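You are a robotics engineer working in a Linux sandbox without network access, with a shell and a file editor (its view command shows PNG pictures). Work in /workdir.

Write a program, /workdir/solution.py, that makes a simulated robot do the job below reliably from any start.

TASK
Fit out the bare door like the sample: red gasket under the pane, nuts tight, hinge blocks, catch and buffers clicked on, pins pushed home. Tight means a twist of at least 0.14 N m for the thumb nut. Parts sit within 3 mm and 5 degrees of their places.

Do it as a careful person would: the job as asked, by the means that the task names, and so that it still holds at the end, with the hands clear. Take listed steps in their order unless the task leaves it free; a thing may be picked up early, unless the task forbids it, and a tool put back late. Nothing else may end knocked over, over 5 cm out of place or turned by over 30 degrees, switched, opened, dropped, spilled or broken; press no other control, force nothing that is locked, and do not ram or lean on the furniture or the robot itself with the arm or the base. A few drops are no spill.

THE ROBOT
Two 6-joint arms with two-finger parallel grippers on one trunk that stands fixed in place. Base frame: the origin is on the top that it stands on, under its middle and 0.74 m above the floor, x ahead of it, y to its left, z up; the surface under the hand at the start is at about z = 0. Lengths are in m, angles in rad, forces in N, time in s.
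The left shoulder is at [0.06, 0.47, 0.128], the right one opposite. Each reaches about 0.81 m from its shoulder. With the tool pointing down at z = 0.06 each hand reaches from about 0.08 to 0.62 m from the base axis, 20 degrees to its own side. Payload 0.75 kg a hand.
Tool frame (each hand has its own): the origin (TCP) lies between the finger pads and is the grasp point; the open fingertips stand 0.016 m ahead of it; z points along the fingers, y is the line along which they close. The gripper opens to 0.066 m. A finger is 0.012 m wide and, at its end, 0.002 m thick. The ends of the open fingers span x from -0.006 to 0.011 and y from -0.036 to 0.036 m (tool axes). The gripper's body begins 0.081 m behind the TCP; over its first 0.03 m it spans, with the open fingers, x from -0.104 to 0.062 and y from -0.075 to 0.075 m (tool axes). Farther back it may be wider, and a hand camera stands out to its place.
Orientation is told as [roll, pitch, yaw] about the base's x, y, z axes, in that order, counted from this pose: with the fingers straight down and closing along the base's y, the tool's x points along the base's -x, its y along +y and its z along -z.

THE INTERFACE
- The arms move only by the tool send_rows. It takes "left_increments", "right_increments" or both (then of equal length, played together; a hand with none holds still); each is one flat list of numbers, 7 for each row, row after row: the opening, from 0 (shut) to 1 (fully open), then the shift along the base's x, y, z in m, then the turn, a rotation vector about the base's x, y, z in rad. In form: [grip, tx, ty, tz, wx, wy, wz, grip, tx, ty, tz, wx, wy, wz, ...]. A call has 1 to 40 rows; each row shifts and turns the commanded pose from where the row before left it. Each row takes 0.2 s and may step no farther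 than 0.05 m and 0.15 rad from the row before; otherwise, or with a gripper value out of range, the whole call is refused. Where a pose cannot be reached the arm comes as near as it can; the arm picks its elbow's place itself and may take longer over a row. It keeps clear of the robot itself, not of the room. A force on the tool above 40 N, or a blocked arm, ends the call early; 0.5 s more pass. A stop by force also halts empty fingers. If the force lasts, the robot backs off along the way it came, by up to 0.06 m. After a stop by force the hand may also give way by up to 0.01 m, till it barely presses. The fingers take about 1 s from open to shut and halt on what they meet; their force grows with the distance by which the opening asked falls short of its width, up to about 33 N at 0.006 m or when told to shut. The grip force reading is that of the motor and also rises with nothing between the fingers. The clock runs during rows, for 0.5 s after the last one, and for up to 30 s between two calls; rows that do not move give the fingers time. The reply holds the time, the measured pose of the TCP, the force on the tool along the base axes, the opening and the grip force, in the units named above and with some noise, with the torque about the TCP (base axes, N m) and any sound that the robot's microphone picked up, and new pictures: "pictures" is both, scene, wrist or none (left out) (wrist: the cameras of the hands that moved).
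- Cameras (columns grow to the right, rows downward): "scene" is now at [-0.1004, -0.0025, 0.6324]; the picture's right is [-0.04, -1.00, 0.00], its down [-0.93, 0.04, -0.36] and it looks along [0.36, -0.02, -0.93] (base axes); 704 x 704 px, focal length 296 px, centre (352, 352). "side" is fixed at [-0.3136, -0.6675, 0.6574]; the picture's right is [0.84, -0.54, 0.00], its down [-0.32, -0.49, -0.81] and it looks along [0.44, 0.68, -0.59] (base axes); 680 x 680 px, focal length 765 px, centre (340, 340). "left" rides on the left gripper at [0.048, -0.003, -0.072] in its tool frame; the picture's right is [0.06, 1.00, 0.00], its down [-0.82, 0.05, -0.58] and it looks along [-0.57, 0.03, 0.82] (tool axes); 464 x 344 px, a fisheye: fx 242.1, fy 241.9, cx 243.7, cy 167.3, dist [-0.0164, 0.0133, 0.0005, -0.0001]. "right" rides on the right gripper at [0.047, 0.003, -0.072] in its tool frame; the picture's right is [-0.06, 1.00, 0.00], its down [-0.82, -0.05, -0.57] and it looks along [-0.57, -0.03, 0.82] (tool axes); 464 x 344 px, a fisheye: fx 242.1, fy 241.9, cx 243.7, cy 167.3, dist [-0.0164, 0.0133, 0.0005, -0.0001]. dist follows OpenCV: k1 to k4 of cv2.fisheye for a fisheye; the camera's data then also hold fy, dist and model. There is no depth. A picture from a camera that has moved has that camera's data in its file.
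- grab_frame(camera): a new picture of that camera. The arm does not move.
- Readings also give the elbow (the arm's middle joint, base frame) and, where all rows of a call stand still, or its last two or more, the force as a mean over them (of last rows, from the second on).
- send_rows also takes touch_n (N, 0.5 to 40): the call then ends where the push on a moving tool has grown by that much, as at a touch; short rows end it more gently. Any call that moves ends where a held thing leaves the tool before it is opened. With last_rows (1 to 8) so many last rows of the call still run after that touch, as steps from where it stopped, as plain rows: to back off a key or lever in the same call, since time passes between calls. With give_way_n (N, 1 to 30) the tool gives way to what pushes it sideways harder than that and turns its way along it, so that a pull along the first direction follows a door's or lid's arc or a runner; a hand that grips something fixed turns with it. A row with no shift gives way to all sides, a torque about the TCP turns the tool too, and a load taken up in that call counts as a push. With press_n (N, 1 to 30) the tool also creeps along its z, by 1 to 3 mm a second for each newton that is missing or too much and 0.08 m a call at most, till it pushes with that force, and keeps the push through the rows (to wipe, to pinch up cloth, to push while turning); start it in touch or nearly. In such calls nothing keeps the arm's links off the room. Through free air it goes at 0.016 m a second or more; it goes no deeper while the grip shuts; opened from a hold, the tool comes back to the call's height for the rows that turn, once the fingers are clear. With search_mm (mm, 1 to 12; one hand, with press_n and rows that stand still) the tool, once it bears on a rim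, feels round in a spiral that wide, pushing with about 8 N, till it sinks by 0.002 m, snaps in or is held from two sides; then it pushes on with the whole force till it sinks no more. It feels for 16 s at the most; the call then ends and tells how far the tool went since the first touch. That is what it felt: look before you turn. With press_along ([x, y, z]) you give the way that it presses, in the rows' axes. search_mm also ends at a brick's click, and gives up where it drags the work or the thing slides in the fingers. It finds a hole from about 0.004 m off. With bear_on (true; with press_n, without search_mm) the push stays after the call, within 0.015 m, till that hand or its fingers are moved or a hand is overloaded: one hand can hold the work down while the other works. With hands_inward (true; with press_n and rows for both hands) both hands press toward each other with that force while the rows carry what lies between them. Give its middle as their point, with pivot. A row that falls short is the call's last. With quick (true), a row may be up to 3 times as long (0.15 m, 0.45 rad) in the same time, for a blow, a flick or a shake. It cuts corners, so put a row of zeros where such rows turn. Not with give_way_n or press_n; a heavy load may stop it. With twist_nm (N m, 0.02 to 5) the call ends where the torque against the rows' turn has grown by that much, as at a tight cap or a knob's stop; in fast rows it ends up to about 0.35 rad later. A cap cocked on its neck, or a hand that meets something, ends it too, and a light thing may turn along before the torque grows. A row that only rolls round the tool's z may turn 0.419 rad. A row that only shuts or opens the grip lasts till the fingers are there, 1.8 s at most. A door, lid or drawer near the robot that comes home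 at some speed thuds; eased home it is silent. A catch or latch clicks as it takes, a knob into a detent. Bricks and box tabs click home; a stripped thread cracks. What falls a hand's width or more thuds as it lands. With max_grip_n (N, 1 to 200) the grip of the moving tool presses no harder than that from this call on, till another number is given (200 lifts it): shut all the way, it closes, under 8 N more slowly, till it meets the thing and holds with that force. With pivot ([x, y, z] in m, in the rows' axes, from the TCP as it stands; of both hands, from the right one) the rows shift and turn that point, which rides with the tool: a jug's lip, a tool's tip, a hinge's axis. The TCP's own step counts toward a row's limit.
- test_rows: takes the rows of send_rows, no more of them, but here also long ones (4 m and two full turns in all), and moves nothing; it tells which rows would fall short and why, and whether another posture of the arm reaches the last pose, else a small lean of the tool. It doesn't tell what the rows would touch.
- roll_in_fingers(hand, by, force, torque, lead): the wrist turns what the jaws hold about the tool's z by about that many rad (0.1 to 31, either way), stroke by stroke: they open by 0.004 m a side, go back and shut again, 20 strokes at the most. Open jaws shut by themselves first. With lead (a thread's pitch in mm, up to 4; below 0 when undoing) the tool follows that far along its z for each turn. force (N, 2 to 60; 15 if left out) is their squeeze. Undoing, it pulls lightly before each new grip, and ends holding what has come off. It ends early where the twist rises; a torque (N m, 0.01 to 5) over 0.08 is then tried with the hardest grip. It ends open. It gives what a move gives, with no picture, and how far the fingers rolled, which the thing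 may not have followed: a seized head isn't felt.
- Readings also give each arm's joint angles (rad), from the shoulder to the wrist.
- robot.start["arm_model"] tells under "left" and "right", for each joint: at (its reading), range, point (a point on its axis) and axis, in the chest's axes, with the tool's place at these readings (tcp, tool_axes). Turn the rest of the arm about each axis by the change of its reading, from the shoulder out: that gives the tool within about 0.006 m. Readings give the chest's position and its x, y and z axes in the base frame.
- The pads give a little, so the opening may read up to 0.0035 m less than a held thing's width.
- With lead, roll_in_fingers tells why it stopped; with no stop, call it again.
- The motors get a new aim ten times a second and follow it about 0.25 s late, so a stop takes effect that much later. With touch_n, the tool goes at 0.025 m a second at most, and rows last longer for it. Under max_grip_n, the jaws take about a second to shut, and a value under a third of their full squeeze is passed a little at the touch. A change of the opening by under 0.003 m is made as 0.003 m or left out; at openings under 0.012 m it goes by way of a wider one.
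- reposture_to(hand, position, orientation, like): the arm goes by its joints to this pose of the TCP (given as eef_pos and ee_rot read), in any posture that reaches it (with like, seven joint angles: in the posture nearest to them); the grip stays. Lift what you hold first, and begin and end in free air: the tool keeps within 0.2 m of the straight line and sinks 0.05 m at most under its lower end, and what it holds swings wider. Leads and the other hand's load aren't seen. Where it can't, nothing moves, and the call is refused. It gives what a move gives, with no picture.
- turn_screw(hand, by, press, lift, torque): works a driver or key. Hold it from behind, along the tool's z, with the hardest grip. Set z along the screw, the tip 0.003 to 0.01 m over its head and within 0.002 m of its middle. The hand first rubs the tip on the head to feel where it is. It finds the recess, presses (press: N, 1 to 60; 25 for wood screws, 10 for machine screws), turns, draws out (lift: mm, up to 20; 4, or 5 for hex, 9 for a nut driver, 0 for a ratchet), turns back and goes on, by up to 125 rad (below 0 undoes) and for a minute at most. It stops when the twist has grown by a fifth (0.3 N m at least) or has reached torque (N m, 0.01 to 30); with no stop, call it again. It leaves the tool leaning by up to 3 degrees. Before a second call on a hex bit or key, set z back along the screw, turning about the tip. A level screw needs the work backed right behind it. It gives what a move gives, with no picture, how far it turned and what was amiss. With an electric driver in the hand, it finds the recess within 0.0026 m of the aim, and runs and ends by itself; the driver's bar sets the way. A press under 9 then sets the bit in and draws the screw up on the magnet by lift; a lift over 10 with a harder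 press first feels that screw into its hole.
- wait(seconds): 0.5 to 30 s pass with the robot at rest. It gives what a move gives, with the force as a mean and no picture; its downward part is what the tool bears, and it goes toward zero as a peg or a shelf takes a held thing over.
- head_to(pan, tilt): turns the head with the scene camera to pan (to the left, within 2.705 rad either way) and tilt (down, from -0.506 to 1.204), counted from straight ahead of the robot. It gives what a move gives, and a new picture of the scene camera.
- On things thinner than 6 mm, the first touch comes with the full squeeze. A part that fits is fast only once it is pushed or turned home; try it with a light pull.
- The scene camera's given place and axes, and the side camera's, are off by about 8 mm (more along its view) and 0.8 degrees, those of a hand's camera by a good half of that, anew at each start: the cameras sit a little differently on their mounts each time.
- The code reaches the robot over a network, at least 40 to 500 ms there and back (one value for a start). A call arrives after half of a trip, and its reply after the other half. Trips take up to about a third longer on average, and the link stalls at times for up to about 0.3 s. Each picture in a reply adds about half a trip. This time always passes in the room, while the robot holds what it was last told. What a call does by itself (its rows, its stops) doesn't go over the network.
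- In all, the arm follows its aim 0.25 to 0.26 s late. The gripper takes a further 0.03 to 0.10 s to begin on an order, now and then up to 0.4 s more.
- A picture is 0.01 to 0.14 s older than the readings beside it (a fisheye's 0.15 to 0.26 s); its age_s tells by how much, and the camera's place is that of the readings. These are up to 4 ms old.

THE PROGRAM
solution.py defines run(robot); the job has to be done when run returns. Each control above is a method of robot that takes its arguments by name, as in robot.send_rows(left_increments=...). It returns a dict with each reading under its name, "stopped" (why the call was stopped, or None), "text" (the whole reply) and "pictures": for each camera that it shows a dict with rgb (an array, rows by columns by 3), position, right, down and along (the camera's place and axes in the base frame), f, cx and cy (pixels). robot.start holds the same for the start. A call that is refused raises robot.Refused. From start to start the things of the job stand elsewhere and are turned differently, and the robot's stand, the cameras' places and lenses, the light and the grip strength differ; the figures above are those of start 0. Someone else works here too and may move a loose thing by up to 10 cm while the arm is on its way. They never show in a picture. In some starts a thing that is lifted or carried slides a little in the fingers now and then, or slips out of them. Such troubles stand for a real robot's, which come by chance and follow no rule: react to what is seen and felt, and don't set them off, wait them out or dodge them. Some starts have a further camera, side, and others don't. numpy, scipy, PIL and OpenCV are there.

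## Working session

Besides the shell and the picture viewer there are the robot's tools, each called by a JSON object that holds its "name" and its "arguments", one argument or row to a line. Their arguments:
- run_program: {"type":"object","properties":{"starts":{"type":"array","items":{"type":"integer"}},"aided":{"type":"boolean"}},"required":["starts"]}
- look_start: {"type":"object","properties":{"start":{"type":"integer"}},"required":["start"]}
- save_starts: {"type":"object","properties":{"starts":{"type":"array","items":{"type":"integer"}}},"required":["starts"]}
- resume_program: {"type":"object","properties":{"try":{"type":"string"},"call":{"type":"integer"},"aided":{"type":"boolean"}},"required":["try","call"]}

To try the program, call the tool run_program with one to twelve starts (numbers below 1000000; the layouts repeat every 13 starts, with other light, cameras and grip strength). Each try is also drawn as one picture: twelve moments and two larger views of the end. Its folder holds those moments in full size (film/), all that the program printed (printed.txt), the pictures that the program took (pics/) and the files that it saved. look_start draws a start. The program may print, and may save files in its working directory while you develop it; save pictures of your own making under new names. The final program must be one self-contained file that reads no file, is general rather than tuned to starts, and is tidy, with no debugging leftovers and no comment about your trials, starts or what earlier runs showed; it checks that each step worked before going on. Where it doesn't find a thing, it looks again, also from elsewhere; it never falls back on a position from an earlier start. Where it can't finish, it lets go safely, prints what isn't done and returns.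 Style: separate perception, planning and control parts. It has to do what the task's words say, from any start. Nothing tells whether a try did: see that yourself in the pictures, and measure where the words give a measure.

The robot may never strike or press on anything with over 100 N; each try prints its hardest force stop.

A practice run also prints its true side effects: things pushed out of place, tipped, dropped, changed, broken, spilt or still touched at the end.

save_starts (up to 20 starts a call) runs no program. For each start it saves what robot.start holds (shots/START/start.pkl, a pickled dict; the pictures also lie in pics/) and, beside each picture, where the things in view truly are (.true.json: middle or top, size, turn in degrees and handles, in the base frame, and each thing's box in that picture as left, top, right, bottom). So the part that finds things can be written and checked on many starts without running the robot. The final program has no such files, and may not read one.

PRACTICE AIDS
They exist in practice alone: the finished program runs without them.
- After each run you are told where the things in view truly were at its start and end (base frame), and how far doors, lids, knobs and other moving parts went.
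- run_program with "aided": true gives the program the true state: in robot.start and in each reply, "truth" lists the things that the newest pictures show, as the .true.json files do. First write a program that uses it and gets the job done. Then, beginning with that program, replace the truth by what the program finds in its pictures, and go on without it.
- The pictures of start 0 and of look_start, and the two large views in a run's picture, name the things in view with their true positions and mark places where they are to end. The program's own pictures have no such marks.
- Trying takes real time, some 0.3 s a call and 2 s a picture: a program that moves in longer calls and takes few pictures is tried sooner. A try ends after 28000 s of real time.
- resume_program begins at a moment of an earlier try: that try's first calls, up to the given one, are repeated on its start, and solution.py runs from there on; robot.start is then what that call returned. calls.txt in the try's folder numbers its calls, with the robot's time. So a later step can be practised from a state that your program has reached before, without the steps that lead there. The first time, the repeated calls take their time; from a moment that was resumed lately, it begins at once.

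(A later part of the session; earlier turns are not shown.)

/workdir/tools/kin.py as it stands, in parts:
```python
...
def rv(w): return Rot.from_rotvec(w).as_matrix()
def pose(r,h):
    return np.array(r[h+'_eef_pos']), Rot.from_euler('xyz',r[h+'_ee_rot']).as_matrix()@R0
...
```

View /workdir/view/a.png

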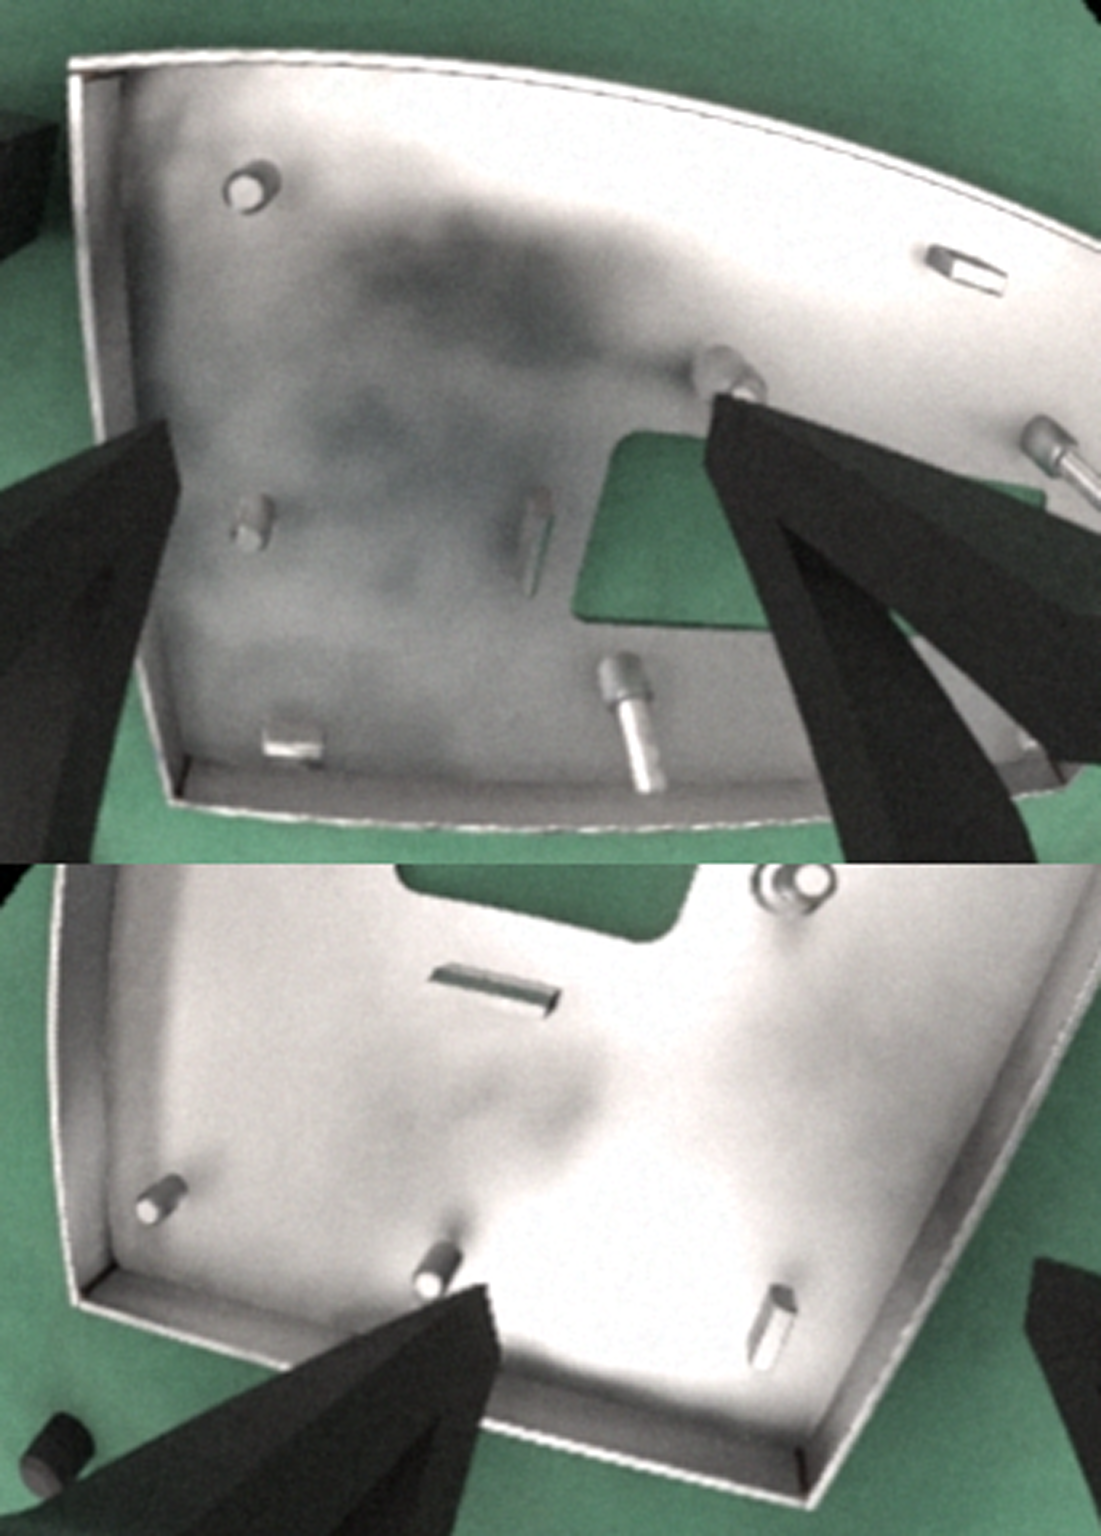

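```bash
cd /workdir; cat > tools/vis.py <<'EOF'
import numpy as np, cv2, pickle
from scipy.spatial.transform import Rotation as Rot
from kin import *
def rz(a): c,s=np.cos(a),np.sin(a); return np.array([[c,-s,0],[s,c,0],[0,0,1.]])
class Cam:
    def __init__(s,p):
        s.rgb=p['rgb']; s.f=np.array([p['f'],p.get('fy',p['f'])]); s.c=np.array([p['cx'],p['cy']])
        s.k=np.array(p['dist']) if p.get('model')=='fisheye' else None
        s.R=Rot.from_matrix(np.array([p['right'],p['down'],p['along']]).T).as_matrix(); s.t=np.array(p['position'],float)
        s.img=s.rgb.astype(np.float32)
    def pix(s,X):
        if s.k is None: return X[...,:2]/X[...,2:]*s.f+s.c
        r=np.linalg.norm(X[...,:2],axis=-1)+1e-12; th=np.arctan2(r,X[...,2]); t2=th*th; k=s.k
        d=th*(1+t2*(k[0]+t2*(k[1]+t2*(k[2]+t2*k[3]))))
        return X[...,:2]*(d/r)[...,None]*s.f+s.c
    def proj(s,P,R=None,t=None):
        R=s.R if R is None else R; t=s.t if t is None else t
        return s.pix((P-t)@R)
    def ray(s,uv):
        m=(np.asarray(uv,float)-s.c)/s.f
        if s.k is None:
            v=np.concatenate([m,np.ones(m.shape[:-1]+(1,))],-1); return v/np.linalg.norm(v,axis=-1,keepdims=True)
        d=np.linalg.norm(m,axis=-1)+1e-12; th=d.copy(); k=s.k
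        for i in range(8): t2=th*th; th=d/(1+t2*(k[0]+t2*(k[1]+t2*(k[2]+t2*k[3]))))
        return np.concatenate([m*(np.sin(th)/d)[...,None],np.cos(th)[...,None]],-1)
    def samp(s,uv,img=None):
        img=s.img if img is None else img
        sh=uv.shape[:-1]; u=uv.reshape(sh[0],-1,2).astype(np.float32)
        o=cv2.remap(img,u[...,0],u[...,1],cv2.INTER_LINEAR,borderMode=cv2.BORDER_CONSTANT)
        return o.reshape(sh+img.shape[2:])
def rect(a,b,z,step,margin):
    P=[];N=[]
    for sg in (1,-1):
        for u in np.arange(-a+margin,a-margin+1e-9,step): P.append([u,sg*b,z]);N.append([0,sg,0])
        for v in np.arange(-b+margin,b-margin+1e-9,step): P.append([sg*a,v,z]);N.append([sg,0,0])
    return np.array(P),np.array(N,float)
def door_model(h=0.016,wa=0.05,wb=0.018,t=0.002,window=True):
    P,N=rect(0.125,0.07,h,0.002,0.002)
    if not window: return P,N
    P2,N2=rect(wa,wb,t,0.002,0.005)
    return np.vstack([P,P2]),np.vstack([N,-N2])
def normals(c,P,N,R,t):
    uv=c.proj(P,R,t); T=np.cross(N,[0,0,1.]); d=c.proj(P+1e-4*T,R,t)-uv; n=np.stack([d[:,1],-d[:,0]],1); n/=np.linalg.norm(n,axis=1)[:,None]+1e-12
    n*=np.sign(np.sum(n*(c.proj(P+1e-4*N,R,t)-uv),1))[:,None]
    return uv,n
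def find_edges(c,P,N,R,t,L):
    uv,n=normals(c,P,N,R,t); s=np.arange(-L-5,L+5.01,0.5)
    tg=np.stack([-n[:,1],n[:,0]],1)
    pr=sum(c.samp(uv[:,None]+k*tg[:,None]+s[None,:,None]*n[:,None]) for k in (-1,0,1))/3
    r,g,b=pr[...,0],pr[...,1],pr[...,2]; q=(g-r)/(g+r+8)
    mat=(q>0.15)&(g>45)&(g>b); door=(np.abs(q)<0.1)&(r>70)
    W=8; n_=len(s); cm=np.cumsum(np.c_[np.zeros(len(P)),mat],1); cd=np.cumsum(np.c_[np.zeros(len(P)),door],1)
    i=np.arange(10,n_-10)
    sc=(cm[:,i+10]-cm[:,i+4])/6*np.minimum((cd[:,i+1]-cd[:,i-6])/2,1)
    cross=(q[:,i]<0.13)&(q[:,i+1]>=0.13)
    cost=np.where(cross&(sc>0.8),np.abs(s[i])[None],1e9); j=i[cost.argmin(1)]; ok=cost.min(1)<1e8
    # subpixel: steepest fall of red near the crossing
    k=np.arange(len(P))[:,None]; w=j[:,None]+np.arange(-5,5)[None]
    gr=np.maximum(r[k,w]-r[k,w+1],0); gr=np.maximum(gr-0.4*gr.max(1,keepdims=True),0)+1e-9
    off=(gr*(s[w]+0.25)).sum(1)/gr.sum(1)
    H,Wd=c.rgb.shape[:2]; e=uv+off[:,None]*n
    ok&=(e[:,0]>4)&(e[:,0]<Wd-5)&(e[:,1]>4)&(e[:,1]<H-5)&(((P-t)@R)[:,2]>0.01)
    return e,n,ok
def fit(c,P,N,R,t,Ls=(45,35,25,15,8,4,3),sp=0.02,sr=0.1):
    R_,t_=R.copy(),t.copy(); x=np.zeros(7)
    def cur(x): return rv(x[3:6])@R_,t_+x[:3]
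    for L in Ls:
        e,n,ok=find_edges(c,P,N,*cur(x),L)
        Pk,e,n=P[ok],e[ok],n[ok]
        def res(x): return np.sum((c.proj(Pk,*cur(x))-e)*n,1)+x[6]
        for it in range(4):
            r0=res(x); J=np.stack([(res(x+np.eye(7)[k]*1e-6)-r0)/1e-6 for k in range(7)],1)
            sg=max(0.5,L/(3+2*it)); w=1/(1+(r0/sg)**2)/max(1,sg)**2
            Pr=np.diag(1/np.array([sp]*3+[sr]*3+[0.05])**2)
            x=x-np.linalg.solve(J.T@(J*w[:,None])+Pr,J.T@(w*r0)+Pr@x)
    r0=res(x)
    return *cur(x),dict(P=Pk,e=e,n=n,r=r0,ok=ok,N=N[ok],cov=np.linalg.inv(J.T@(J*w[:,None])+Pr))
EOF
cat > /tmp/fit.py <<'EOF'
import sys; sys.path.insert(0,'/workdir/tools')
from vis import *
np.set_printoptions(precision=1,suppress=True,linewidth=200,floatmode='fixed',sign=' ')
P,N=door_model(); out=[]
for s in (0,9,15,18,25,7):
    L=pickle.load(open(f'runs/004_start{s}/log.pkl','rb')); corr={}
    for i,e in enumerate(L):
        r=e['r']; h=e.get('h')
        for t in r.get('truth',[]):
            if 'door' in t['name']: D=(rz(np.radians(t['yaw'])),np.array(t['centre'])*[1,1,0])
        if h not in ('left','right') or h not in r.get('pictures',{}): continue
        c=Cam(r['pictures'][h]); R=D[0].T@c.R; t=D[0].T@(c.t-D[1])
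        R1,t1,inf=fit(c,P,N,R,t)
        dr=D[0]@Rot.from_matrix(R1@R.T).as_rotvec(); dt=D[0]@(t1-t)
        good=np.abs(inf['r'])<1.5
        if s in (0,9): print(s,i,h,len(good),good.sum(),'%.2f'%inf['r'][good].std(),dt*1e3,np.degrees(dr))
        out.append(dict(s=s,i=i,h=h,c=c,R=R1,t=t1,inf=inf,D=D,r={k:v for k,v in r.items() if k!='pictures'},tag=e['tag'],cmd=e['cmd']))
pickle.dump(out,open('/tmp/fits.pkl','wb'))
EOF
time python3 /tmp/fit.py | awk 'NR<=50 || NR%3==0'
```

```text
0 4 right 295 245 0.34 [11.8 -3.2 -2.7] [-0.3  1.3  0.4]
0 5 right 270 203 0.29 [12.1 -2.1 -2.4] [-0.4  1.2  0.3]
0 6 right 232 224 0.38 [15.4 -2.0 -2.2] [-0.4  2.2  0.0]
0 7 right 167 152 0.44 [ 1.7  0.1 -3.4] [-1.0 -2.5 -0.0]
0 8 right 123 123 0.40 [ 3.6 -3.5 -5.3] [ 0.6 -2.7  1.1]
0 9 right 148 148 0.28 [14.5 -2.0 -3.5] [-0.4  1.7 -0.1]
0 10 right 208 208 0.36 [14.9 -0.6  1.3] [-0.5  2.9 -0.3]
0 11 right 323 245 0.25 [10.9  2.5 -2.3] [-0.8  1.1 -0.1]
0 12 right 350 258 0.27 [ 7.0  5.4 -2.7] [-0.8  1.1  0.2]
0 13 right 336 247 0.14 [ 1.7  6.4 -2.3] [-0.9  1.1  0.2]
0 14 right 380 289 0.26 [ 2.3  6.3 -2.8] [-0.9  1.2  0.1]
0 15 right 387 285 0.34 [ 2.9  7.6 -3.0] [-0.9  1.3  0.1]
0 16 right 359 267 0.21 [-2.5  4.7 -2.9] [-0.8  1.2  0.2]
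0 17 right 317 225 0.17 [-7.8 -2.6 -3.8] [-0.6  0.7 -0.1]
0 18 right 342 258 0.21 [ 5.2  5.9 -2.5] [-0.7  1.2  0.3]
0 19 right 252 236 0.36 [  2.4 -12.2  -1.7] [ 1.3 -0.9  1.6]
0 20 right 210 169 0.16 [  6.3 -10.8  -2.8] [-0.2  1.0  0.2]
0 21 right 112 112 0.13 [ 4.5 -9.9 -3.4] [-0.5  0.9  0.2]
0 22 right 190 190 0.24 [14.8 -1.7 -2.7] [-0.7  1.9 -0.0]
0 23 right 178 178 0.21 [14.7 -1.6 -2.6] [-0.7  1.9 -0.1]
0 24 right 157 157 0.15 [14.7 -1.2 -2.8] [-0.8  1.8 -0.0]
0 25 right 144 144 0.14 [14.6 -1.4 -2.6] [-0.8  1.8 -0.0]
0 26 right 140 140 0.14 [14.6 -1.3 -2.7] [-0.8  1.8 -0.0]
0 27 right 135 134 0.29 [14.3 -1.3 -2.8] [-0.8  1.6  0.1]
0 28 right 192 192 0.26 [14.7 -1.6 -2.7] [-0.7  1.9 -0.1]
0 32 left 337 279 0.42 [ 3.8 -7.1 -0.9] [-1.3  1.5  3.3]
0 33 left 284 230 0.38 [ 5.3 -8.6 -0.2] [-1.3  1.7  3.7]
0 34 left 254 246 0.56 [  6.2 -10.4  -0.2] [-1.0  2.0  4.4]
0 35 left 189 177 0.32 [ 6.4 -9.0 -1.5] [-1.1  2.0  4.1]
0 36 left 171 163 0.57 [-4.6 -5.1 -3.9] [-2.9 -2.3  3.2]
0 37 left 170 170 0.25 [ 4.9 -8.6 -2.1] [-1.4  1.5  4.2]
0 38 left 223 205 0.49 [ 3.2 -9.2 -0.1] [-1.5  1.9  4.3]
0 39 left 336 264 0.27 [-1.5 -9.9 -1.2] [-1.3  1.6  4.1]
0 40 left 347 262 0.19 [-7.4 -8.2 -2.2] [-1.3  1.5  3.9]
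0 41 left 325 240 0.21 [-8.9 -4.2 -1.7] [-0.9  2.2  3.7]
0 42 left 363 283 0.30 [-10.0  -3.8  -3.5] [-1.0  2.0  4.1]
0 43 left 400 299 0.28 [-10.5  -3.8  -2.8] [-1.1  1.7  4.1]
0 44 left 357 268 0.14 [-11.0   2.8  -2.9] [-0.7  2.1  3.7]
0 45 left 275 187 0.18 [-5.6  9.0 -3.6] [-0.7  2.2  3.9]
0 46 left 345 265 0.23 [-7.9 -7.1 -2.0] [-1.1  1.9  3.9]
0 47 left 333 253 0.16 [ 6.2 -4.7 -0.7] [-1.4  1.2  3.8]
0 48 left 200 175 0.16 [ 8.9  0.9 -0.6] [-1.1  1.3  3.9]
0 49 left 113 113 0.22 [ 7.0  2.8 -1.1] [-1.0  0.5  3.8]
0 50 left 258 248 0.49 [  5.9 -10.1  -0.3] [-1.1  2.0  4.6]
0 51 left 251 240 0.49 [ 5.7 -9.9 -0.2] [-1.2  1.9  4.5]
0 52 left 228 220 0.48 [ 5.5 -9.6 -0.4] [-1.2  1.8  4.5]
0 53 left 219 213 0.47 [ 5.3 -9.3 -0.6] [-1.3  1.8  4.5]
0 54 left 217 211 0.50 [ 5.5 -9.6 -0.5] [-1.3  1.8  4.5]
0 55 left 223 207 0.56 [ 5.4 -9.9 -0.5] [-1.2  1.7  4.4]
0 56 left 258 253 0.51 [ 5.6 -9.8 -0.4] [-1.1  1.9  4.4]
9 4 right 276 229 0.20 [ 2.1 -6.1 -5.8] [ 0.2 -0.7  0.8]
9 7 right 162 142 0.50 [-8.0 -7.1 -6.7] [ 0.5 -4.3  0.9]
9 10 right 188 165 0.34 [ 1.0 -5.4 -5.7] [ 0.1 -0.9  0.8]
9 13 right 298 215 0.15 [ 4.8  2.9 -4.6] [ 0.1 -0.7  0.8]
9 16 right 335 261 0.16 [ 5.2  5.9 -5.7] [ 0.2  0.1  1.0]
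9 19 right 307 239 0.22 [-2.8 -6.0 -5.5] [ 0.2 -1.1  1.2]
9 22 right 210 194 0.51 [ 3.4 -6.6 -4.9] [ 0.3 -0.2  1.3]
9 25 right 193 174 0.35 [ 3.9 -6.4 -4.8] [ 0.3 -0.0  1.1]
9 28 right 215 196 0.31 [ 4.3 -5.7 -4.9] [ 0.1  0.1  1.0]
9 34 left 279 264 0.48 [ 0.1  0.2  7.4] [ 0.9 -0.9 -1.5]
9 37 left 198 168 0.33 [ 2.9 -3.0 12.5] [ 2.4  1.4 -1.6]
9 40 left 320 255 0.19 [ 0.4  1.0  6.5] [ 0.9 -1.8 -1.9]
9 43 left 273 240 0.24 [ 3.7 -0.3  8.7] [ 1.1 -1.0 -2.3]
9 46 left 303 258 0.25 [ 0.9  0.6  6.7] [ 0.9 -1.9 -1.9]
9 49 left 110 110 0.20 [-4.8 -3.7  7.1] [ 1.0 -1.2 -2.4]
9 52 left 228 224 0.45 [-0.2  1.0  6.9] [ 0.7 -0.9 -1.5]
9 55 left 224 218 0.58 [-0.2  0.4  7.0] [ 0.9 -0.8 -1.6]
real	0m19.894s
user	0m16.698s
sys	0m4.223s
```

```bash
cd /workdir; cat > /tmp/ba.py <<'EOF'
import sys; sys.path.insert(0,'/workdir/tools')
from vis import *
np.set_printoptions(precision=3,suppress=True,linewidth=200)
F=pickle.load(open('/tmp/fits.pkl','rb'))
F=[f for f in F if f['tag']=='door']
g=np.array([0.016,0.05,0.018,0.002,0,0,0,0])  # h wa wb t  dcx dcy df bias
P0,N=door_model(); win=P0[:,2]<0.005
def model(g):
    P=P0.copy(); P[~win,2]=g[0]; P[win,2]=g[3]
    a=win&(N[:,0]!=0); b=win&(N[:,1]!=0); P[a,0]=np.sign(P[a,0])*g[1]; P[b,1]=np.sign(P[b,1])*g[2]; return P
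def pj(c,P,R,t,g): return (c.proj(P,R,t)-c.c)*(1+g[6])+c.c+g[4:6]
for outer,L in enumerate((10,8,5,3,3)):
    for f in F: f['e'],f['n'],f['ok']=find_edges(f['c'],model(g),N,f['R'],f['t'],L)
    for it in range(3):
        H=np.zeros((8,8)); B=np.zeros(8); st=[]; allr=[]; per={}
        for f in F:
            ok=f['ok']; c=f['c']
            def res(x,g): return np.sum((pj(c,model(g)[ok],rv(x[3:])@f['R'],f['t']+x[:3],g)-f['e'][ok])*f['n'][ok],1)+g[7]
            z=np.zeros(6); r=res(z,g); allr.append(r)
            Jx=np.stack([(res(np.eye(6)[k]*1e-6,g)-r)/1e-6 for k in range(6)],1); Jg=np.stack([(res(z,g+np.eye(8)[k]*1e-6)-r)/1e-6 for k in range(8)],1)
            w=1/(1+(r/(L/6))**2); A=np.linalg.inv(Jx.T@(Jx*w[:,None])+np.eye(6)*1); C=Jx.T@(Jg*w[:,None]); bx=Jx.T@(w*r)
            h_=Jg.T@(Jg*w[:,None])-C.T@A@C; b_=Jg.T@(w*r)-C.T@A@bx
            H+=h_; B+=b_; st.append((A,C,bx)); k=(f['s'],f['h']); per[k]=(per.get(k,(0,0))[0]+h_,per.get(k,(0,0))[1]+b_)
        pr=np.diag([0,0,0,1e12,0,0,0,0]); dg=-np.linalg.solve(H+pr,B); g=g+dg
        for f,(A,C,bx) in zip(F,st):
            x=-A@(bx+C@dg); f['R']=rv(x[3:])@f['R']; f['t']=f['t']+x[:3]
    r=np.concatenate(allr); print(g[:4]*1e3,g[4:],np.median(abs(r)))
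for k,(h_,b_) in per.items(): print(k,g[4:]-np.linalg.solve(h_[4:,4:],b_[4:]))
pickle.dump((F,g),open('/tmp/fits2.pkl','wb'))
EOF
time python3 /tmp/ba.py
```

```text
[14.222 49.971 20.009  2.   ] [0.564 2.688 0.007 0.227] 0.11986953453271568
[14.229 49.975 20.016  2.   ] [0.491 2.684 0.007 0.23 ] 0.11953027379381079
[14.253 49.969 20.012  2.   ] [0.487 2.645 0.007 0.218] 0.11728447810307305
[14.256 50.082 20.081  2.   ] [-0.162  2.708  0.007  0.285] 0.09694497087067938
[14.104 50.103 20.105  2.   ] [0.078 2.78  0.008 0.318] 0.09877557794592223
(0, 'right') [0.391 3.409 0.008 0.407]
(0, 'left') [0.524 2.325 0.006 0.326]
(9, 'right') [-0.635  2.653  0.007  0.373]
(9, 'left') [0.675 2.214 0.004 0.326]
(15, 'right') [-0.028  2.848  0.011  0.199]
(15, 'left') [-0.834  2.717  0.006  0.369]
(18, 'right') [0.276 3.397 0.008 0.295]
(18, 'left') [0.05  2.578 0.006 0.28 ]
(25, 'right') [0.142 3.037 0.01  0.423]
(25, 'left') [-0.008  2.128  0.004  0.421]
(7, 'right') [0.969 3.569 0.011 0.261]
(7, 'left') [-0.53   2.728  0.007  0.294]
real	0m8.625s
user	0m7.970s
sys	0m0.830s
```

```bash
cd /workdir; cat > /tmp/ba.py <<'EOF'
import sys; sys.path.insert(0,'/workdir/tools')
from vis import *
np.set_printoptions(precision=3,suppress=True,linewidth=200)
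F,_=pickle.load(open('/tmp/fits2.pkl','rb'))
P0,N=door_model(); win=P0[:,2]<0.005
def model(g):
    P=P0.copy(); P[~win,2]=g[0]; P[win,2]=g[3]
    a=win&(N[:,0]!=0); b=win&(N[:,1]!=0); P[a,0]=np.sign(P[a,0])*g[1]; P[b,1]=np.sign(P[b,1])*g[2]; return P
def pj(c,P,R,t,g):
    d=c.proj(P,R,t)-c.c; r2=(d**2).sum(1,keepdims=True)/242**2
    return d*(1+g[6]+g[8]*r2+g[9]*r2**2+np.array([0,g[10]]))+c.c+g[4:6]
g=np.array([0.014,0.05,0.02,0.002,0,0,0,0,0,0,0,0,0]); n=len(g)
for f in F:
    P=model(g); f['R'],f['t'],_=fit(f['c'],P,N,f['R'],f['t'],Ls=(8,4,3))
    f['e'],f['n'],f['ok']=find_edges(f['c'],P,N,f['R'],f['t'],3)
    f['br']=f['c'].samp((f['e']-1.5*f['n'])[:,None])[:,0,0]/255
for free in ([7,11,12],[0,1,2,7,11,12],[0,4,5,7,11,12],[0,1,2,4,5,6,7,11,12],[0,1,2,4,5,6,7,8,9,10,11,12]):
    for it in range(4):
        H=np.zeros((n,n)); B=np.zeros(n); st=[]; allr=[]; per={}
        for f in F:
            ok=f['ok']; c=f['c']
            def res(x,g): return np.sum((pj(c,model(g)[ok],rv(x[3:])@f['R'],f['t']+x[:3],g)-f['e'][ok])*f['n'][ok],1)+g[7]+g[11]*(f['br'][ok]-0.6)+g[12]*win[ok]
            z=np.zeros(6); r=res(z,g); allr.append(r)
            Jx=np.stack([(res(np.eye(6)[k]*1e-6,g)-r)/1e-6 for k in range(6)],1); Jg=np.stack([(res(z,g+np.eye(n)[k]*1e-6)-r)/1e-6 for k in range(n)],1)
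            w=1/(1+(r/0.4)**2); A=np.linalg.inv(Jx.T@(Jx*w[:,None])+np.eye(6)*1); C=Jx.T@(Jg*w[:,None]); bx=Jx.T@(w*r)
            h_=Jg.T@(Jg*w[:,None])-C.T@A@C; b_=Jg.T@(w*r)-C.T@A@bx
            H+=h_; B+=b_; st.append((A,C,bx)); k=(f['s'],f['h']); per[k]=(per.get(k,(0,0))[0]+h_,per.get(k,(0,0))[1]+b_)
        dg=np.zeros(n); dg[free]=-np.linalg.solve(H[np.ix_(free,free)],B[free]); g=g+dg
        for f,(A,C,bx) in zip(F,st):
            x=-A@(bx+C@dg); f['R']=rv(x[3:])@f['R']; f['t']=f['t']+x[:3]
    r=np.concatenate(allr); print(g[:4]*1e3,g[4:],np.median(abs(r)),np.mean(np.log(1+(r/0.4)**2)))
EOF
time python3 /tmp/ba.py
```

```text
[14. 50. 20.  2.] [0.    0.    0.    0.166 0.    0.    0.    0.108 0.149] 0.12404295500304688 0.22750779459548276
[14.854 50.183 20.237  2.   ] [ 0.     0.     0.    -0.368  0.     0.     0.     0.251  0.943] 0.11373755673693162 0.1927674043131917
[14.711 50.183 20.237  2.   ] [ 0.245  1.027  0.    -0.274  0.     0.     0.     0.24   0.844] 0.11295711795105594 0.1901676954974946
[14.572 50.208 20.259  2.   ] [ 0.319  1.946  0.008 -0.306  0.     0.     0.     0.31   0.889] 0.10764994297386447 0.17653391909254723
[14.61  50.205 20.258  2.   ] [ 0.287  1.601  0.008 -0.297  0.002 -0.002 -0.001  0.31   0.872] 0.10617519174931031 0.17759030264879933
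real	0m14.124s
user	0m13.826s
sys	0m0.500s
```

```bash
cd /workdir; cat > /tmp/sweep.py <<'EOF'
import sys; sys.path.insert(0,'/workdir/tools')
from vis import *
F,_=pickle.load(open('/tmp/fits2.pkl','rb'))
P,N=door_model(0.0145,0.05,0.02)
G=[]
for f in F:
    f['R'],f['t'],inf=fit(f['c'],P,N,f['R'],f['t'],Ls=(8,4,3))
    if (abs(inf['r'])<0.7).sum()>170 and np.std(inf['r'])<0.5: G.append(f)
    f['inf']=inf
print(len(G)); pickle.dump(G,open('/tmp/fits3.pkl','wb'))
feats={'stud':(0.036,0.031),'stud2':(0.036,-0.031),'peg':(0.103,0.0),'peg2':(0.103,-0.052),'htab':(0.098,0.052),'ctab':(0,-0.054),'stop':(0.06,0)}
rows=[]
for k,(u,v) in feats.items():
    row=[]
    for z in ([0.002,0.008,0.010,0.012,0.014,0.030,0.032] if 'stud' in k else [0.002,0.006,0.008,0.009,0.010,0.011,0.012]):
        acc=0;cnt=0
        for sg in (1,-1):
            xs=(np.arange(192)-96)*0.000125
            X,Y=np.meshgrid(sg*(u+xs),v-xs); Q=np.stack([X,Y,np.full_like(X,z)],-1)
            for f in G:
                c=f['c']; ctr=np.array([sg*u,v,z]); d=np.linalg.norm(ctr-f['t'])
                if d>0.17: continue
                uv=c.proj(Q,f['R'],f['t'])
                if uv.min()<3 or uv[...,0].max()>460 or uv[...,1].max()>340: continue
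                p=c.samp(uv)[...,0]
                if (p<45).mean()>0.05: continue
                p=cv2.GaussianBlur(p,(0,0),1.5)
                g=np.hypot(cv2.Sobel(p,-1,1,0),cv2.Sobel(p,-1,0,1)); acc=acc+np.minimum(g,60); cnt+=1
        a=acc/cnt; a=np.clip(a/32*255,0,255).astype(np.uint8); a=cv2.cvtColor(a,cv2.COLOR_GRAY2BGR)
        for j in range(0,192,16): a[j,:4]=(0,0,255); a[:4,j]=(0,0,255)
        a[96,:10]=(0,255,0);a[:10,96]=(0,255,0); a[96,96]=(0,0,255)
        cv2.putText(a,f'{k} z{z*1e3:.0f} n{cnt}',(8,185),0,0.45,(0,255,255),1); row.append(a)
    rows.append(np.hstack(row))
cv2.imwrite('view/a.png',np.vstack(rows))
EOF
time python3 /tmp/sweep.py
```

```text
207
real	0m23.476s
user	0m22.685s
sys	0m0.968s
```

View /workdir/view/a.png

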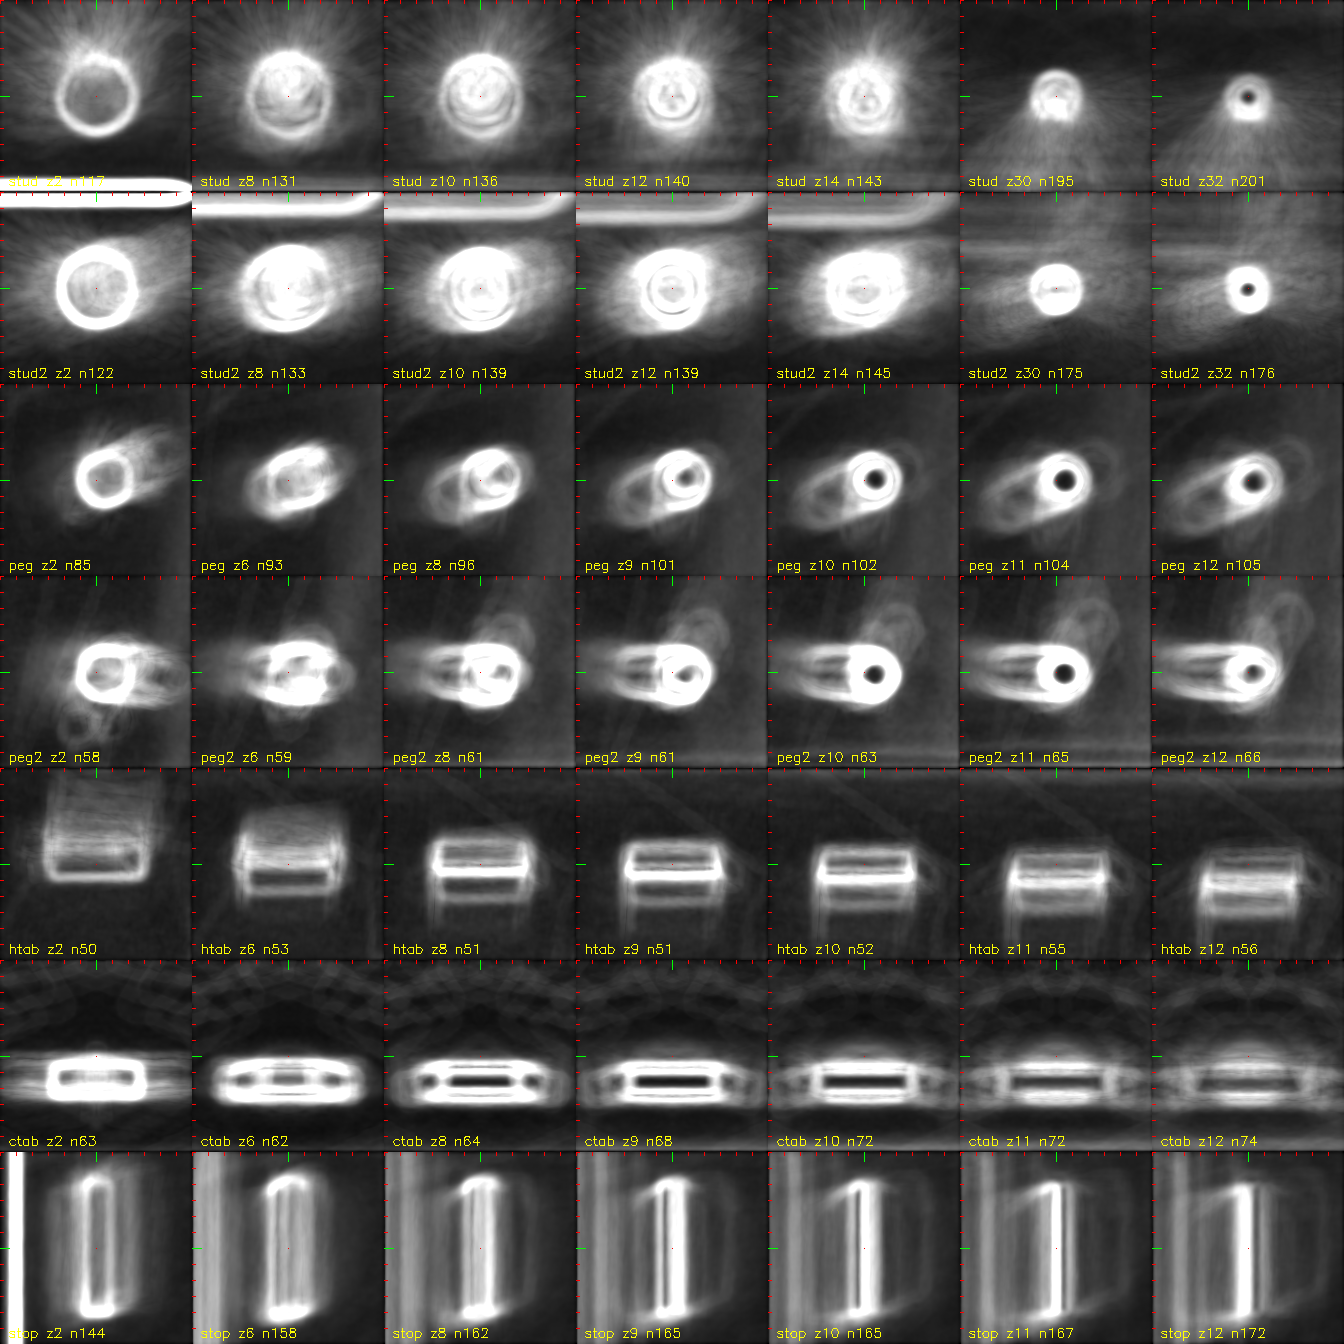

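```bash
cd /workdir; cat > /tmp/kf.py <<'EOF'
import sys; sys.path.insert(0,'/workdir/tools')
from vis import *
from scipy.optimize import least_squares
np.set_printoptions(precision=1,suppress=True,linewidth=200,floatmode='fixed',sign=' ')
G=pickle.load(open('/tmp/fits3.pkl','rb'))
for s in (0,9,15,18,25,7):
  st=pickle.load(open(f'runs/004_start{s}/log.pkl','rb'))[0]['r']
  for h in ('right','left'):
    K=Kin(st,h); F=[f for f in G if f['s']==s and f['h']==h]
    Dl=F[-1]['D']; F=[f for f in F if np.allclose(f['D'][1],Dl[1],atol=0.0011) and np.allclose(f['D'][0],Dl[0])]
    for f in F:
        p,R=pose(f['r'],h); f['q']=K.ik(p,R,np.array(f['r'][h+'_joint angles'])[IDX]); f['mR']=R.T@f['c'].R; f['mt']=R.T@(f['c'].t-p)
        f['W']=np.linalg.cholesky(np.linalg.inv(f['inf']['cov'][:6,:6]*4+np.diag([0.0003]*3+[0.002]*3)**2)).T
    mR=Rot.from_matrix([f['mR'] for f in F]).mean().as_matrix(); mt=np.mean([f['mt'] for f in F],0)
    def err(x,f):
        p,R=K.fk(f['q']+x[:6]); Rc=R@rv(x[9:12])@mR; tc=p+R@(mt+x[6:9])
        RD=rz(x[14])@Dl[0]; tD=Dl[1]+[x[12],x[13],0]
        return np.r_[RD.T@(tc-tD)-f['t'],Rot.from_matrix(RD.T@Rc@f['R'].T).as_rotvec()]
    sg=np.array([0.04]*6+[0.004]*3+[0.01]*3+[0.0004,0.0004,0.005])
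    o=least_squares(lambda x:np.r_[np.concatenate([f['W']@err(x,f) for f in F]),x/sg],np.zeros(15),x_scale=sg,loss='soft_l1')
    E=np.array([err(o.x,f) for f in F])
    print(s,h,len(F),'dq',o.x[:6]*1e3,'mt',o.x[6:9]*1e3,'mr',o.x[9:12]*1e3,'rms',E.std(0)*1e3)
    if s==0:
        for f,e in zip(F,E): print('    ',f['i'],np.round(f['q']*100).astype(int),e*1e3,np.sqrt(np.diag(f['inf']['cov'])[:6])*1e3)
print(mt*1e3,mR.T*100,np.std([f['mt'] for f in F],0)*1e3)
EOF
time python3 /tmp/kf.py
```

```text
0 right 16 dq [-9.8 -0.3 -8.7 12.5 24.2 -8.7] mt [-9.1  1.3  6.8] mr [-2.0  5.4 -0.9] rms [ 0.5  0.6  0.3  3.4  2.5  1.8]
     4 [119  40 126  -1 150 130] [-1.1 -0.8  0.6  2.5 -3.4 -0.3] [ 1.2  1.3  0.2  5.7  4.4  2.0]
     5 [121  43 141  -1 131 131] [-0.3  0.4  0.1 -2.6  0.1 -2.1] [ 0.6  0.7  0.1  3.8  2.5  2.1]
     6 [125  45 150  -1 119 136] [ 0.3  0.4  0.0 -2.5  1.1  0.1] [ 0.3  0.3  0.1  2.2  1.6  1.5]
     7 [117  38 165  -1 113 128] [-0.7 -0.1  0.0 -1.5 -6.0 -2.2] [ 0.4  0.5  0.1  3.8  2.4  1.8]
     10 [127  19 199  -2  98 139] [ 0.0 -0.5 -0.6  5.7  0.6  0.2] [ 0.3  0.4  0.6  4.1  2.2  1.1]
     11 [130  31 173  -1 110  91] [ 0.3 -0.6 -0.0  2.7  0.5  3.7] [ 0.3  0.3  0.3  2.5  1.6  1.5]
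     12 [ 123   31  166    0  120   34] [ 0.3  0.6 -0.0 -3.1  1.9  0.6] [ 0.3  0.7  0.2  4.1  1.4  1.2]
     13 [124  41 144   1 130 -22] [ 0.1  0.6 -0.4 -1.3  1.1  0.7] [ 0.4  0.6  0.2  3.4  1.8  1.1]
     14 [122  29 178   1 109 -25] [-0.1  0.2  0.0 -0.2 -0.9  0.2] [ 0.2  0.4  0.1  2.5  0.9  0.8]
     15 [111  23 192   1 101 -36] [ 0.2 -0.1 -0.2 -2.7  1.6 -0.6] [ 0.2  0.4  0.2  2.8  1.0  1.0]
     16 [122  29 163   1 125 -87] [ 0.1  0.4 -0.6 -2.4 -0.2 -0.6] [ 0.4  0.9  0.3  5.3  1.7  1.3]
     17 [ 126   29  163    2  125 -163] [-0.4 -1.2  0.4  7.8 -1.0  1.8] [ 0.5  0.7  0.3  4.2  2.4  1.3]
     18 [ 123   29  163    1  122   12] [-0.0  0.3  0.1 -1.7 -0.2 -0.6] [ 0.4  0.7  0.2  3.9  1.6  1.3]
     19 [123  29 163  -1 124 183] [-0.1 -0.2 -0.1  2.2 -1.1 -1.4] [ 0.6  0.6  0.2  3.6  2.8  1.6]
     20 [123  30 170  -1 116 253] [-0.8 -0.7 -0.3  5.7 -5.5 -2.6] [ 0.5  0.5  0.2  3.4  2.9  2.0]
     22 [124  39 161  -2 115 136] [-0.9  0.7  0.2 -2.2 -5.5 -4.5] [ 0.5  0.3  0.2  2.4  2.8  2.4]
0 left 18 dq [-8.7 -9.9  1.3 30.1  0.9 42.3] mt [-4.1 -5.8  7.7] mr [ 9.0 -2.5 -0.8] rms [ 0.5  0.4  0.3  3.0  2.8  2.3]
     32 [125  60  92  -2 163 114] [-0.3  0.5  0.2 -1.9 -3.6 -2.1] [ 1.0  1.1  0.2  4.7  3.6  1.8]
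     33 [125  65 102  -2 147 115] [ 0.1  0.2  0.4 -4.2  0.3 -0.7] [ 0.5  0.6  0.2  3.3  2.2  1.6]
     34 [129  65 117  -2 133 118] [-0.0  0.1  0.0 -0.7  0.5 -0.8] [ 0.3  0.3  0.1  2.2  1.4  1.3]
     35 [120  58 132  -2 127 111] [ 0.0  0.4  0.2 -5.3  0.4  1.2] [ 0.3  0.4  0.1  2.9  2.0  1.7]
     36 [113  44 159  -2 113 103] [ 0.7 -0.3  0.6 -1.7  4.4  4.4] [ 0.3  0.5  0.3  4.3  2.4  1.7]
     37 [120  39 169  -1 108 110] [ 0.3  0.1  0.3 -1.7  2.6  2.9] [ 0.4  0.3  0.4  3.2  2.7  1.7]
     38 [126  35 175  -2 106 116] [ 0.3 -0.1 -0.1  2.1  2.2  1.7] [ 0.6  0.4  0.7  4.2  3.5  1.2]
     39 [131  47 148  -1 120  72] [-0.4 -0.0 -0.2  1.2 -0.4 -0.6] [ 0.3  0.2  0.3  2.1  1.6  0.9]
     40 [126  48 136  -1 131  16] [-0.8  0.2 -0.2  0.3 -3.1 -2.1] [ 0.4  0.8  0.4  4.7  1.7  1.4]
     41 [128  61 111   1 143 -39] [-0.5 -0.2 -0.3  2.2 -2.1 -1.2] [ 0.4  0.6  0.2  3.5  1.9  1.2]
     42 [123  48 149   1 119 -44] [-0.2 -0.3  0.6  1.7  0.1 -1.5] [ 0.2  0.4  0.1  2.7  0.9  0.8]
     43 [113  42 161   1 112 -54] [ 0.3 -0.6  0.1  2.4 -0.1  1.3] [ 0.1  0.4  0.2  2.8  0.9  0.9]
     44 [ 124   48  133    2  135 -105] [ 0.7 -0.5 -0.2  5.7 -1.8  2.6] [ 0.4  0.8  0.3  4.6  1.6  1.3]
     45 [ 128   48  135    2  135 -182] [ 0.4 -1.0 -0.1  6.2  5.2  1.1] [ 0.5  0.9  0.4  5.6  2.4  1.6]
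     46 [126  48 134   0 134  -6] [-0.9  0.5 -0.3 -2.1 -3.2 -3.7] [ 0.4  0.8  0.3  4.5  1.7  1.4]
     47 [126  49 131  -2 137 165] [ 0.4 -0.0 -0.2  0.2  2.0  0.1] [ 0.4  0.6  0.2  3.3  1.7  1.0]
     48 [126  49 139  -1 128 234] [ 1.0 -0.4 -0.5  3.4  6.4  2.4] [ 0.5  0.5  0.2  3.0  2.6  1.8]
     50 [127  58 130  -2 128 118] [-0.3  0.2  0.1  0.0 -1.9 -4.4] [ 0.3  0.3  0.1  1.9  1.2  1.2]
9 right 11 dq [  6.9  -0.6   4.5 -14.0 -10.8  -4.5] mt [-1.5 -5.7  4.8] mr [-0.3  3.1  0.7] rms [ 0.4  0.5  0.5  3.7  2.1  1.6]
9 left 17 dq [  9.8   4.0  -2.5 -30.8   4.0 -18.8] mt [ 0.2  1.6 -7.5] mr [ 1.4  3.6  0.6] rms [ 0.3  0.7  0.3  4.6  1.4  1.2]
15 right 11 dq [ 23.3  16.1  -9.7 -59.9  -8.5  54.6] mt [ 1.4 -3.6 -1.2] mr [-5.7 -4.4  3.0] rms [ 0.4  0.6  0.5  4.2  1.9  1.7]
15 left 18 dq [ 15.6 -11.5  19.9  25.4 -64.9 -41.7] mt [-1.4  0.4 -2.5] mr [-11.3  -5.0   1.7] rms [ 0.5  0.4  0.4  2.7  3.0  1.9]
18 right 16 dq [-5.7  0.7  1.7 11.0  6.8 51.1] mt [ 0.7 -2.0 -2.0] mr [-7.2 -3.8  2.6] rms [ 0.4  0.6  0.3  3.4  1.7  1.1]
18 left 14 dq [  3.0   0.9   6.8   6.6 -17.1  23.6] mt [-0.9  4.9 -3.1] mr [ 2.3  0.1 -2.2] rms [ 0.5  0.4  0.3  2.7  2.4  1.5]
25 right 14 dq [ 3.4 -1.7 -6.6 -8.2  6.3 28.3] mt [ 2.6 -7.1 -5.9] mr [-0.4 11.9  2.6] rms [ 0.6  0.6  0.4  4.2  4.5  2.2]
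25 left 16 dq [ -9.5  -2.6   4.6  35.6  -5.5 -38.0] mt [-0.3 -1.8 -2.2] mr [ 2.2 -4.5  2.3] rms [ 0.4  0.7  0.4  3.9  2.4  1.5]
7 right 14 dq [-14.1  -6.7   1.7  31.9  16.3  -7.0] mt [  4.0   1.9 -11.6] mr [ 1.5  7.8 -0.9] rms [ 0.6  0.4  0.4  2.9  3.7  1.7]
7 left 18 dq [-27.9  -3.0   7.4  44.6  23.3  -5.1] mt [-1.0  1.0 -3.6] mr [ 3.2 -3.7  0.0] rms [ 0.4  0.3  0.3  2.0  2.1  1.9]
[ 48.1  -2.2 -71.2] [[  6.0  99.8  -0.0]
 [-81.7   4.9 -57.4]
 [-57.3   3.5  81.9]] [ 0.8  1.0  0.2]
real	0m5.970s
user	0m5.765s
sys	0m0.373s
```

```bash
cd /workdir; cat > /tmp/a.py <<'EOF'
import sys; sys.path.insert(0,'/workdir/tools')
from vis import *
np.set_printoptions(precision=1,suppress=True,linewidth=200,floatmode='fixed',sign=' ')
L=pickle.load(open('runs/004_start7/log.pkl','rb'))
for e in L[32:57:3]:
    r=e['r'];h='left';c=Cam(r['pictures'][h]);p,R=pose(r,h); print(r['left_ee_rot'],R.T@(c.t-p)*1e3,Rot.from_matrix(R.T@c.R).as_rotvec()*1e3,r['left_grip_width'])
ims=[e['r']['pictures']['right']['rgb'] for e in L if e.get('h')=='right' and e['tag']=='door']
m=np.mean(ims,0); m=(np.clip(m/255,0,1)**0.6*255).astype(np.uint8)[...,::-1]
g=[e['r']['pictures']['right']['rgb'] for e in L if e.get('h')=='right' and e['tag']=='grip']
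print([e['r']['right_grip_width'] for e in L if e.get('h')=='right' and e['tag']=='grip'])
g=[((x/255)**0.6*255).astype(np.uint8)[...,::-1] for x in g]
a=cv2.resize(m[90:344],None,fx=3,fy=3,interpolation=cv2.INTER_CUBIC)
b=np.hstack([cv2.resize(x[100:254,160:315],(464,464),interpolation=cv2.INTER_CUBIC) for x in (g[1],g[3],g[4])])
cv2.imwrite('view/a.png',np.vstack([a,b]))
EOF
python3 /tmp/a.py
```

```text
[-0.005, -0.012, 0.192] [ 47.9  -1.7 -71.5] [-490.2 -459.4 1460.0] 0.066
[0.003, -0.009, 0.194] [ 48.1  -1.5 -71.0] [-490.7 -459.4 1460.8] 0.066
[-0.002, -0.011, 0.19] [ 48.1  -1.4 -71.2] [-489.7 -460.2 1459.6] 0.066
[-0.025, 0.004, -1.368] [ 49.2  -3.4 -70.9] [-489.0 -462.8 1460.2] 0.066
[-0.037, 0.0, -1.996] [ 48.7  -4.0 -71.1] [-488.4 -462.3 1460.3] 0.066
[0.011, -0.025, 0.682] [ 46.9  -1.2 -71.3] [-489.9 -460.5 1458.6] 0.066
[-0.005, -0.014, 0.201] [ 48.0  -1.5 -71.1] [-490.1 -461.1 1460.9] 0.066
[0.0, -0.011, 0.197] [ 47.8  -1.1 -70.9] [-489.8 -459.4 1461.0] 0.02
[-0.005, -0.014, 0.192] [ 48.0  -1.4 -71.3] [-488.8 -460.4 1460.0] 0.066
[0.053, 0.03, 0.02, 0.013, 0.0, 0.0656]
```

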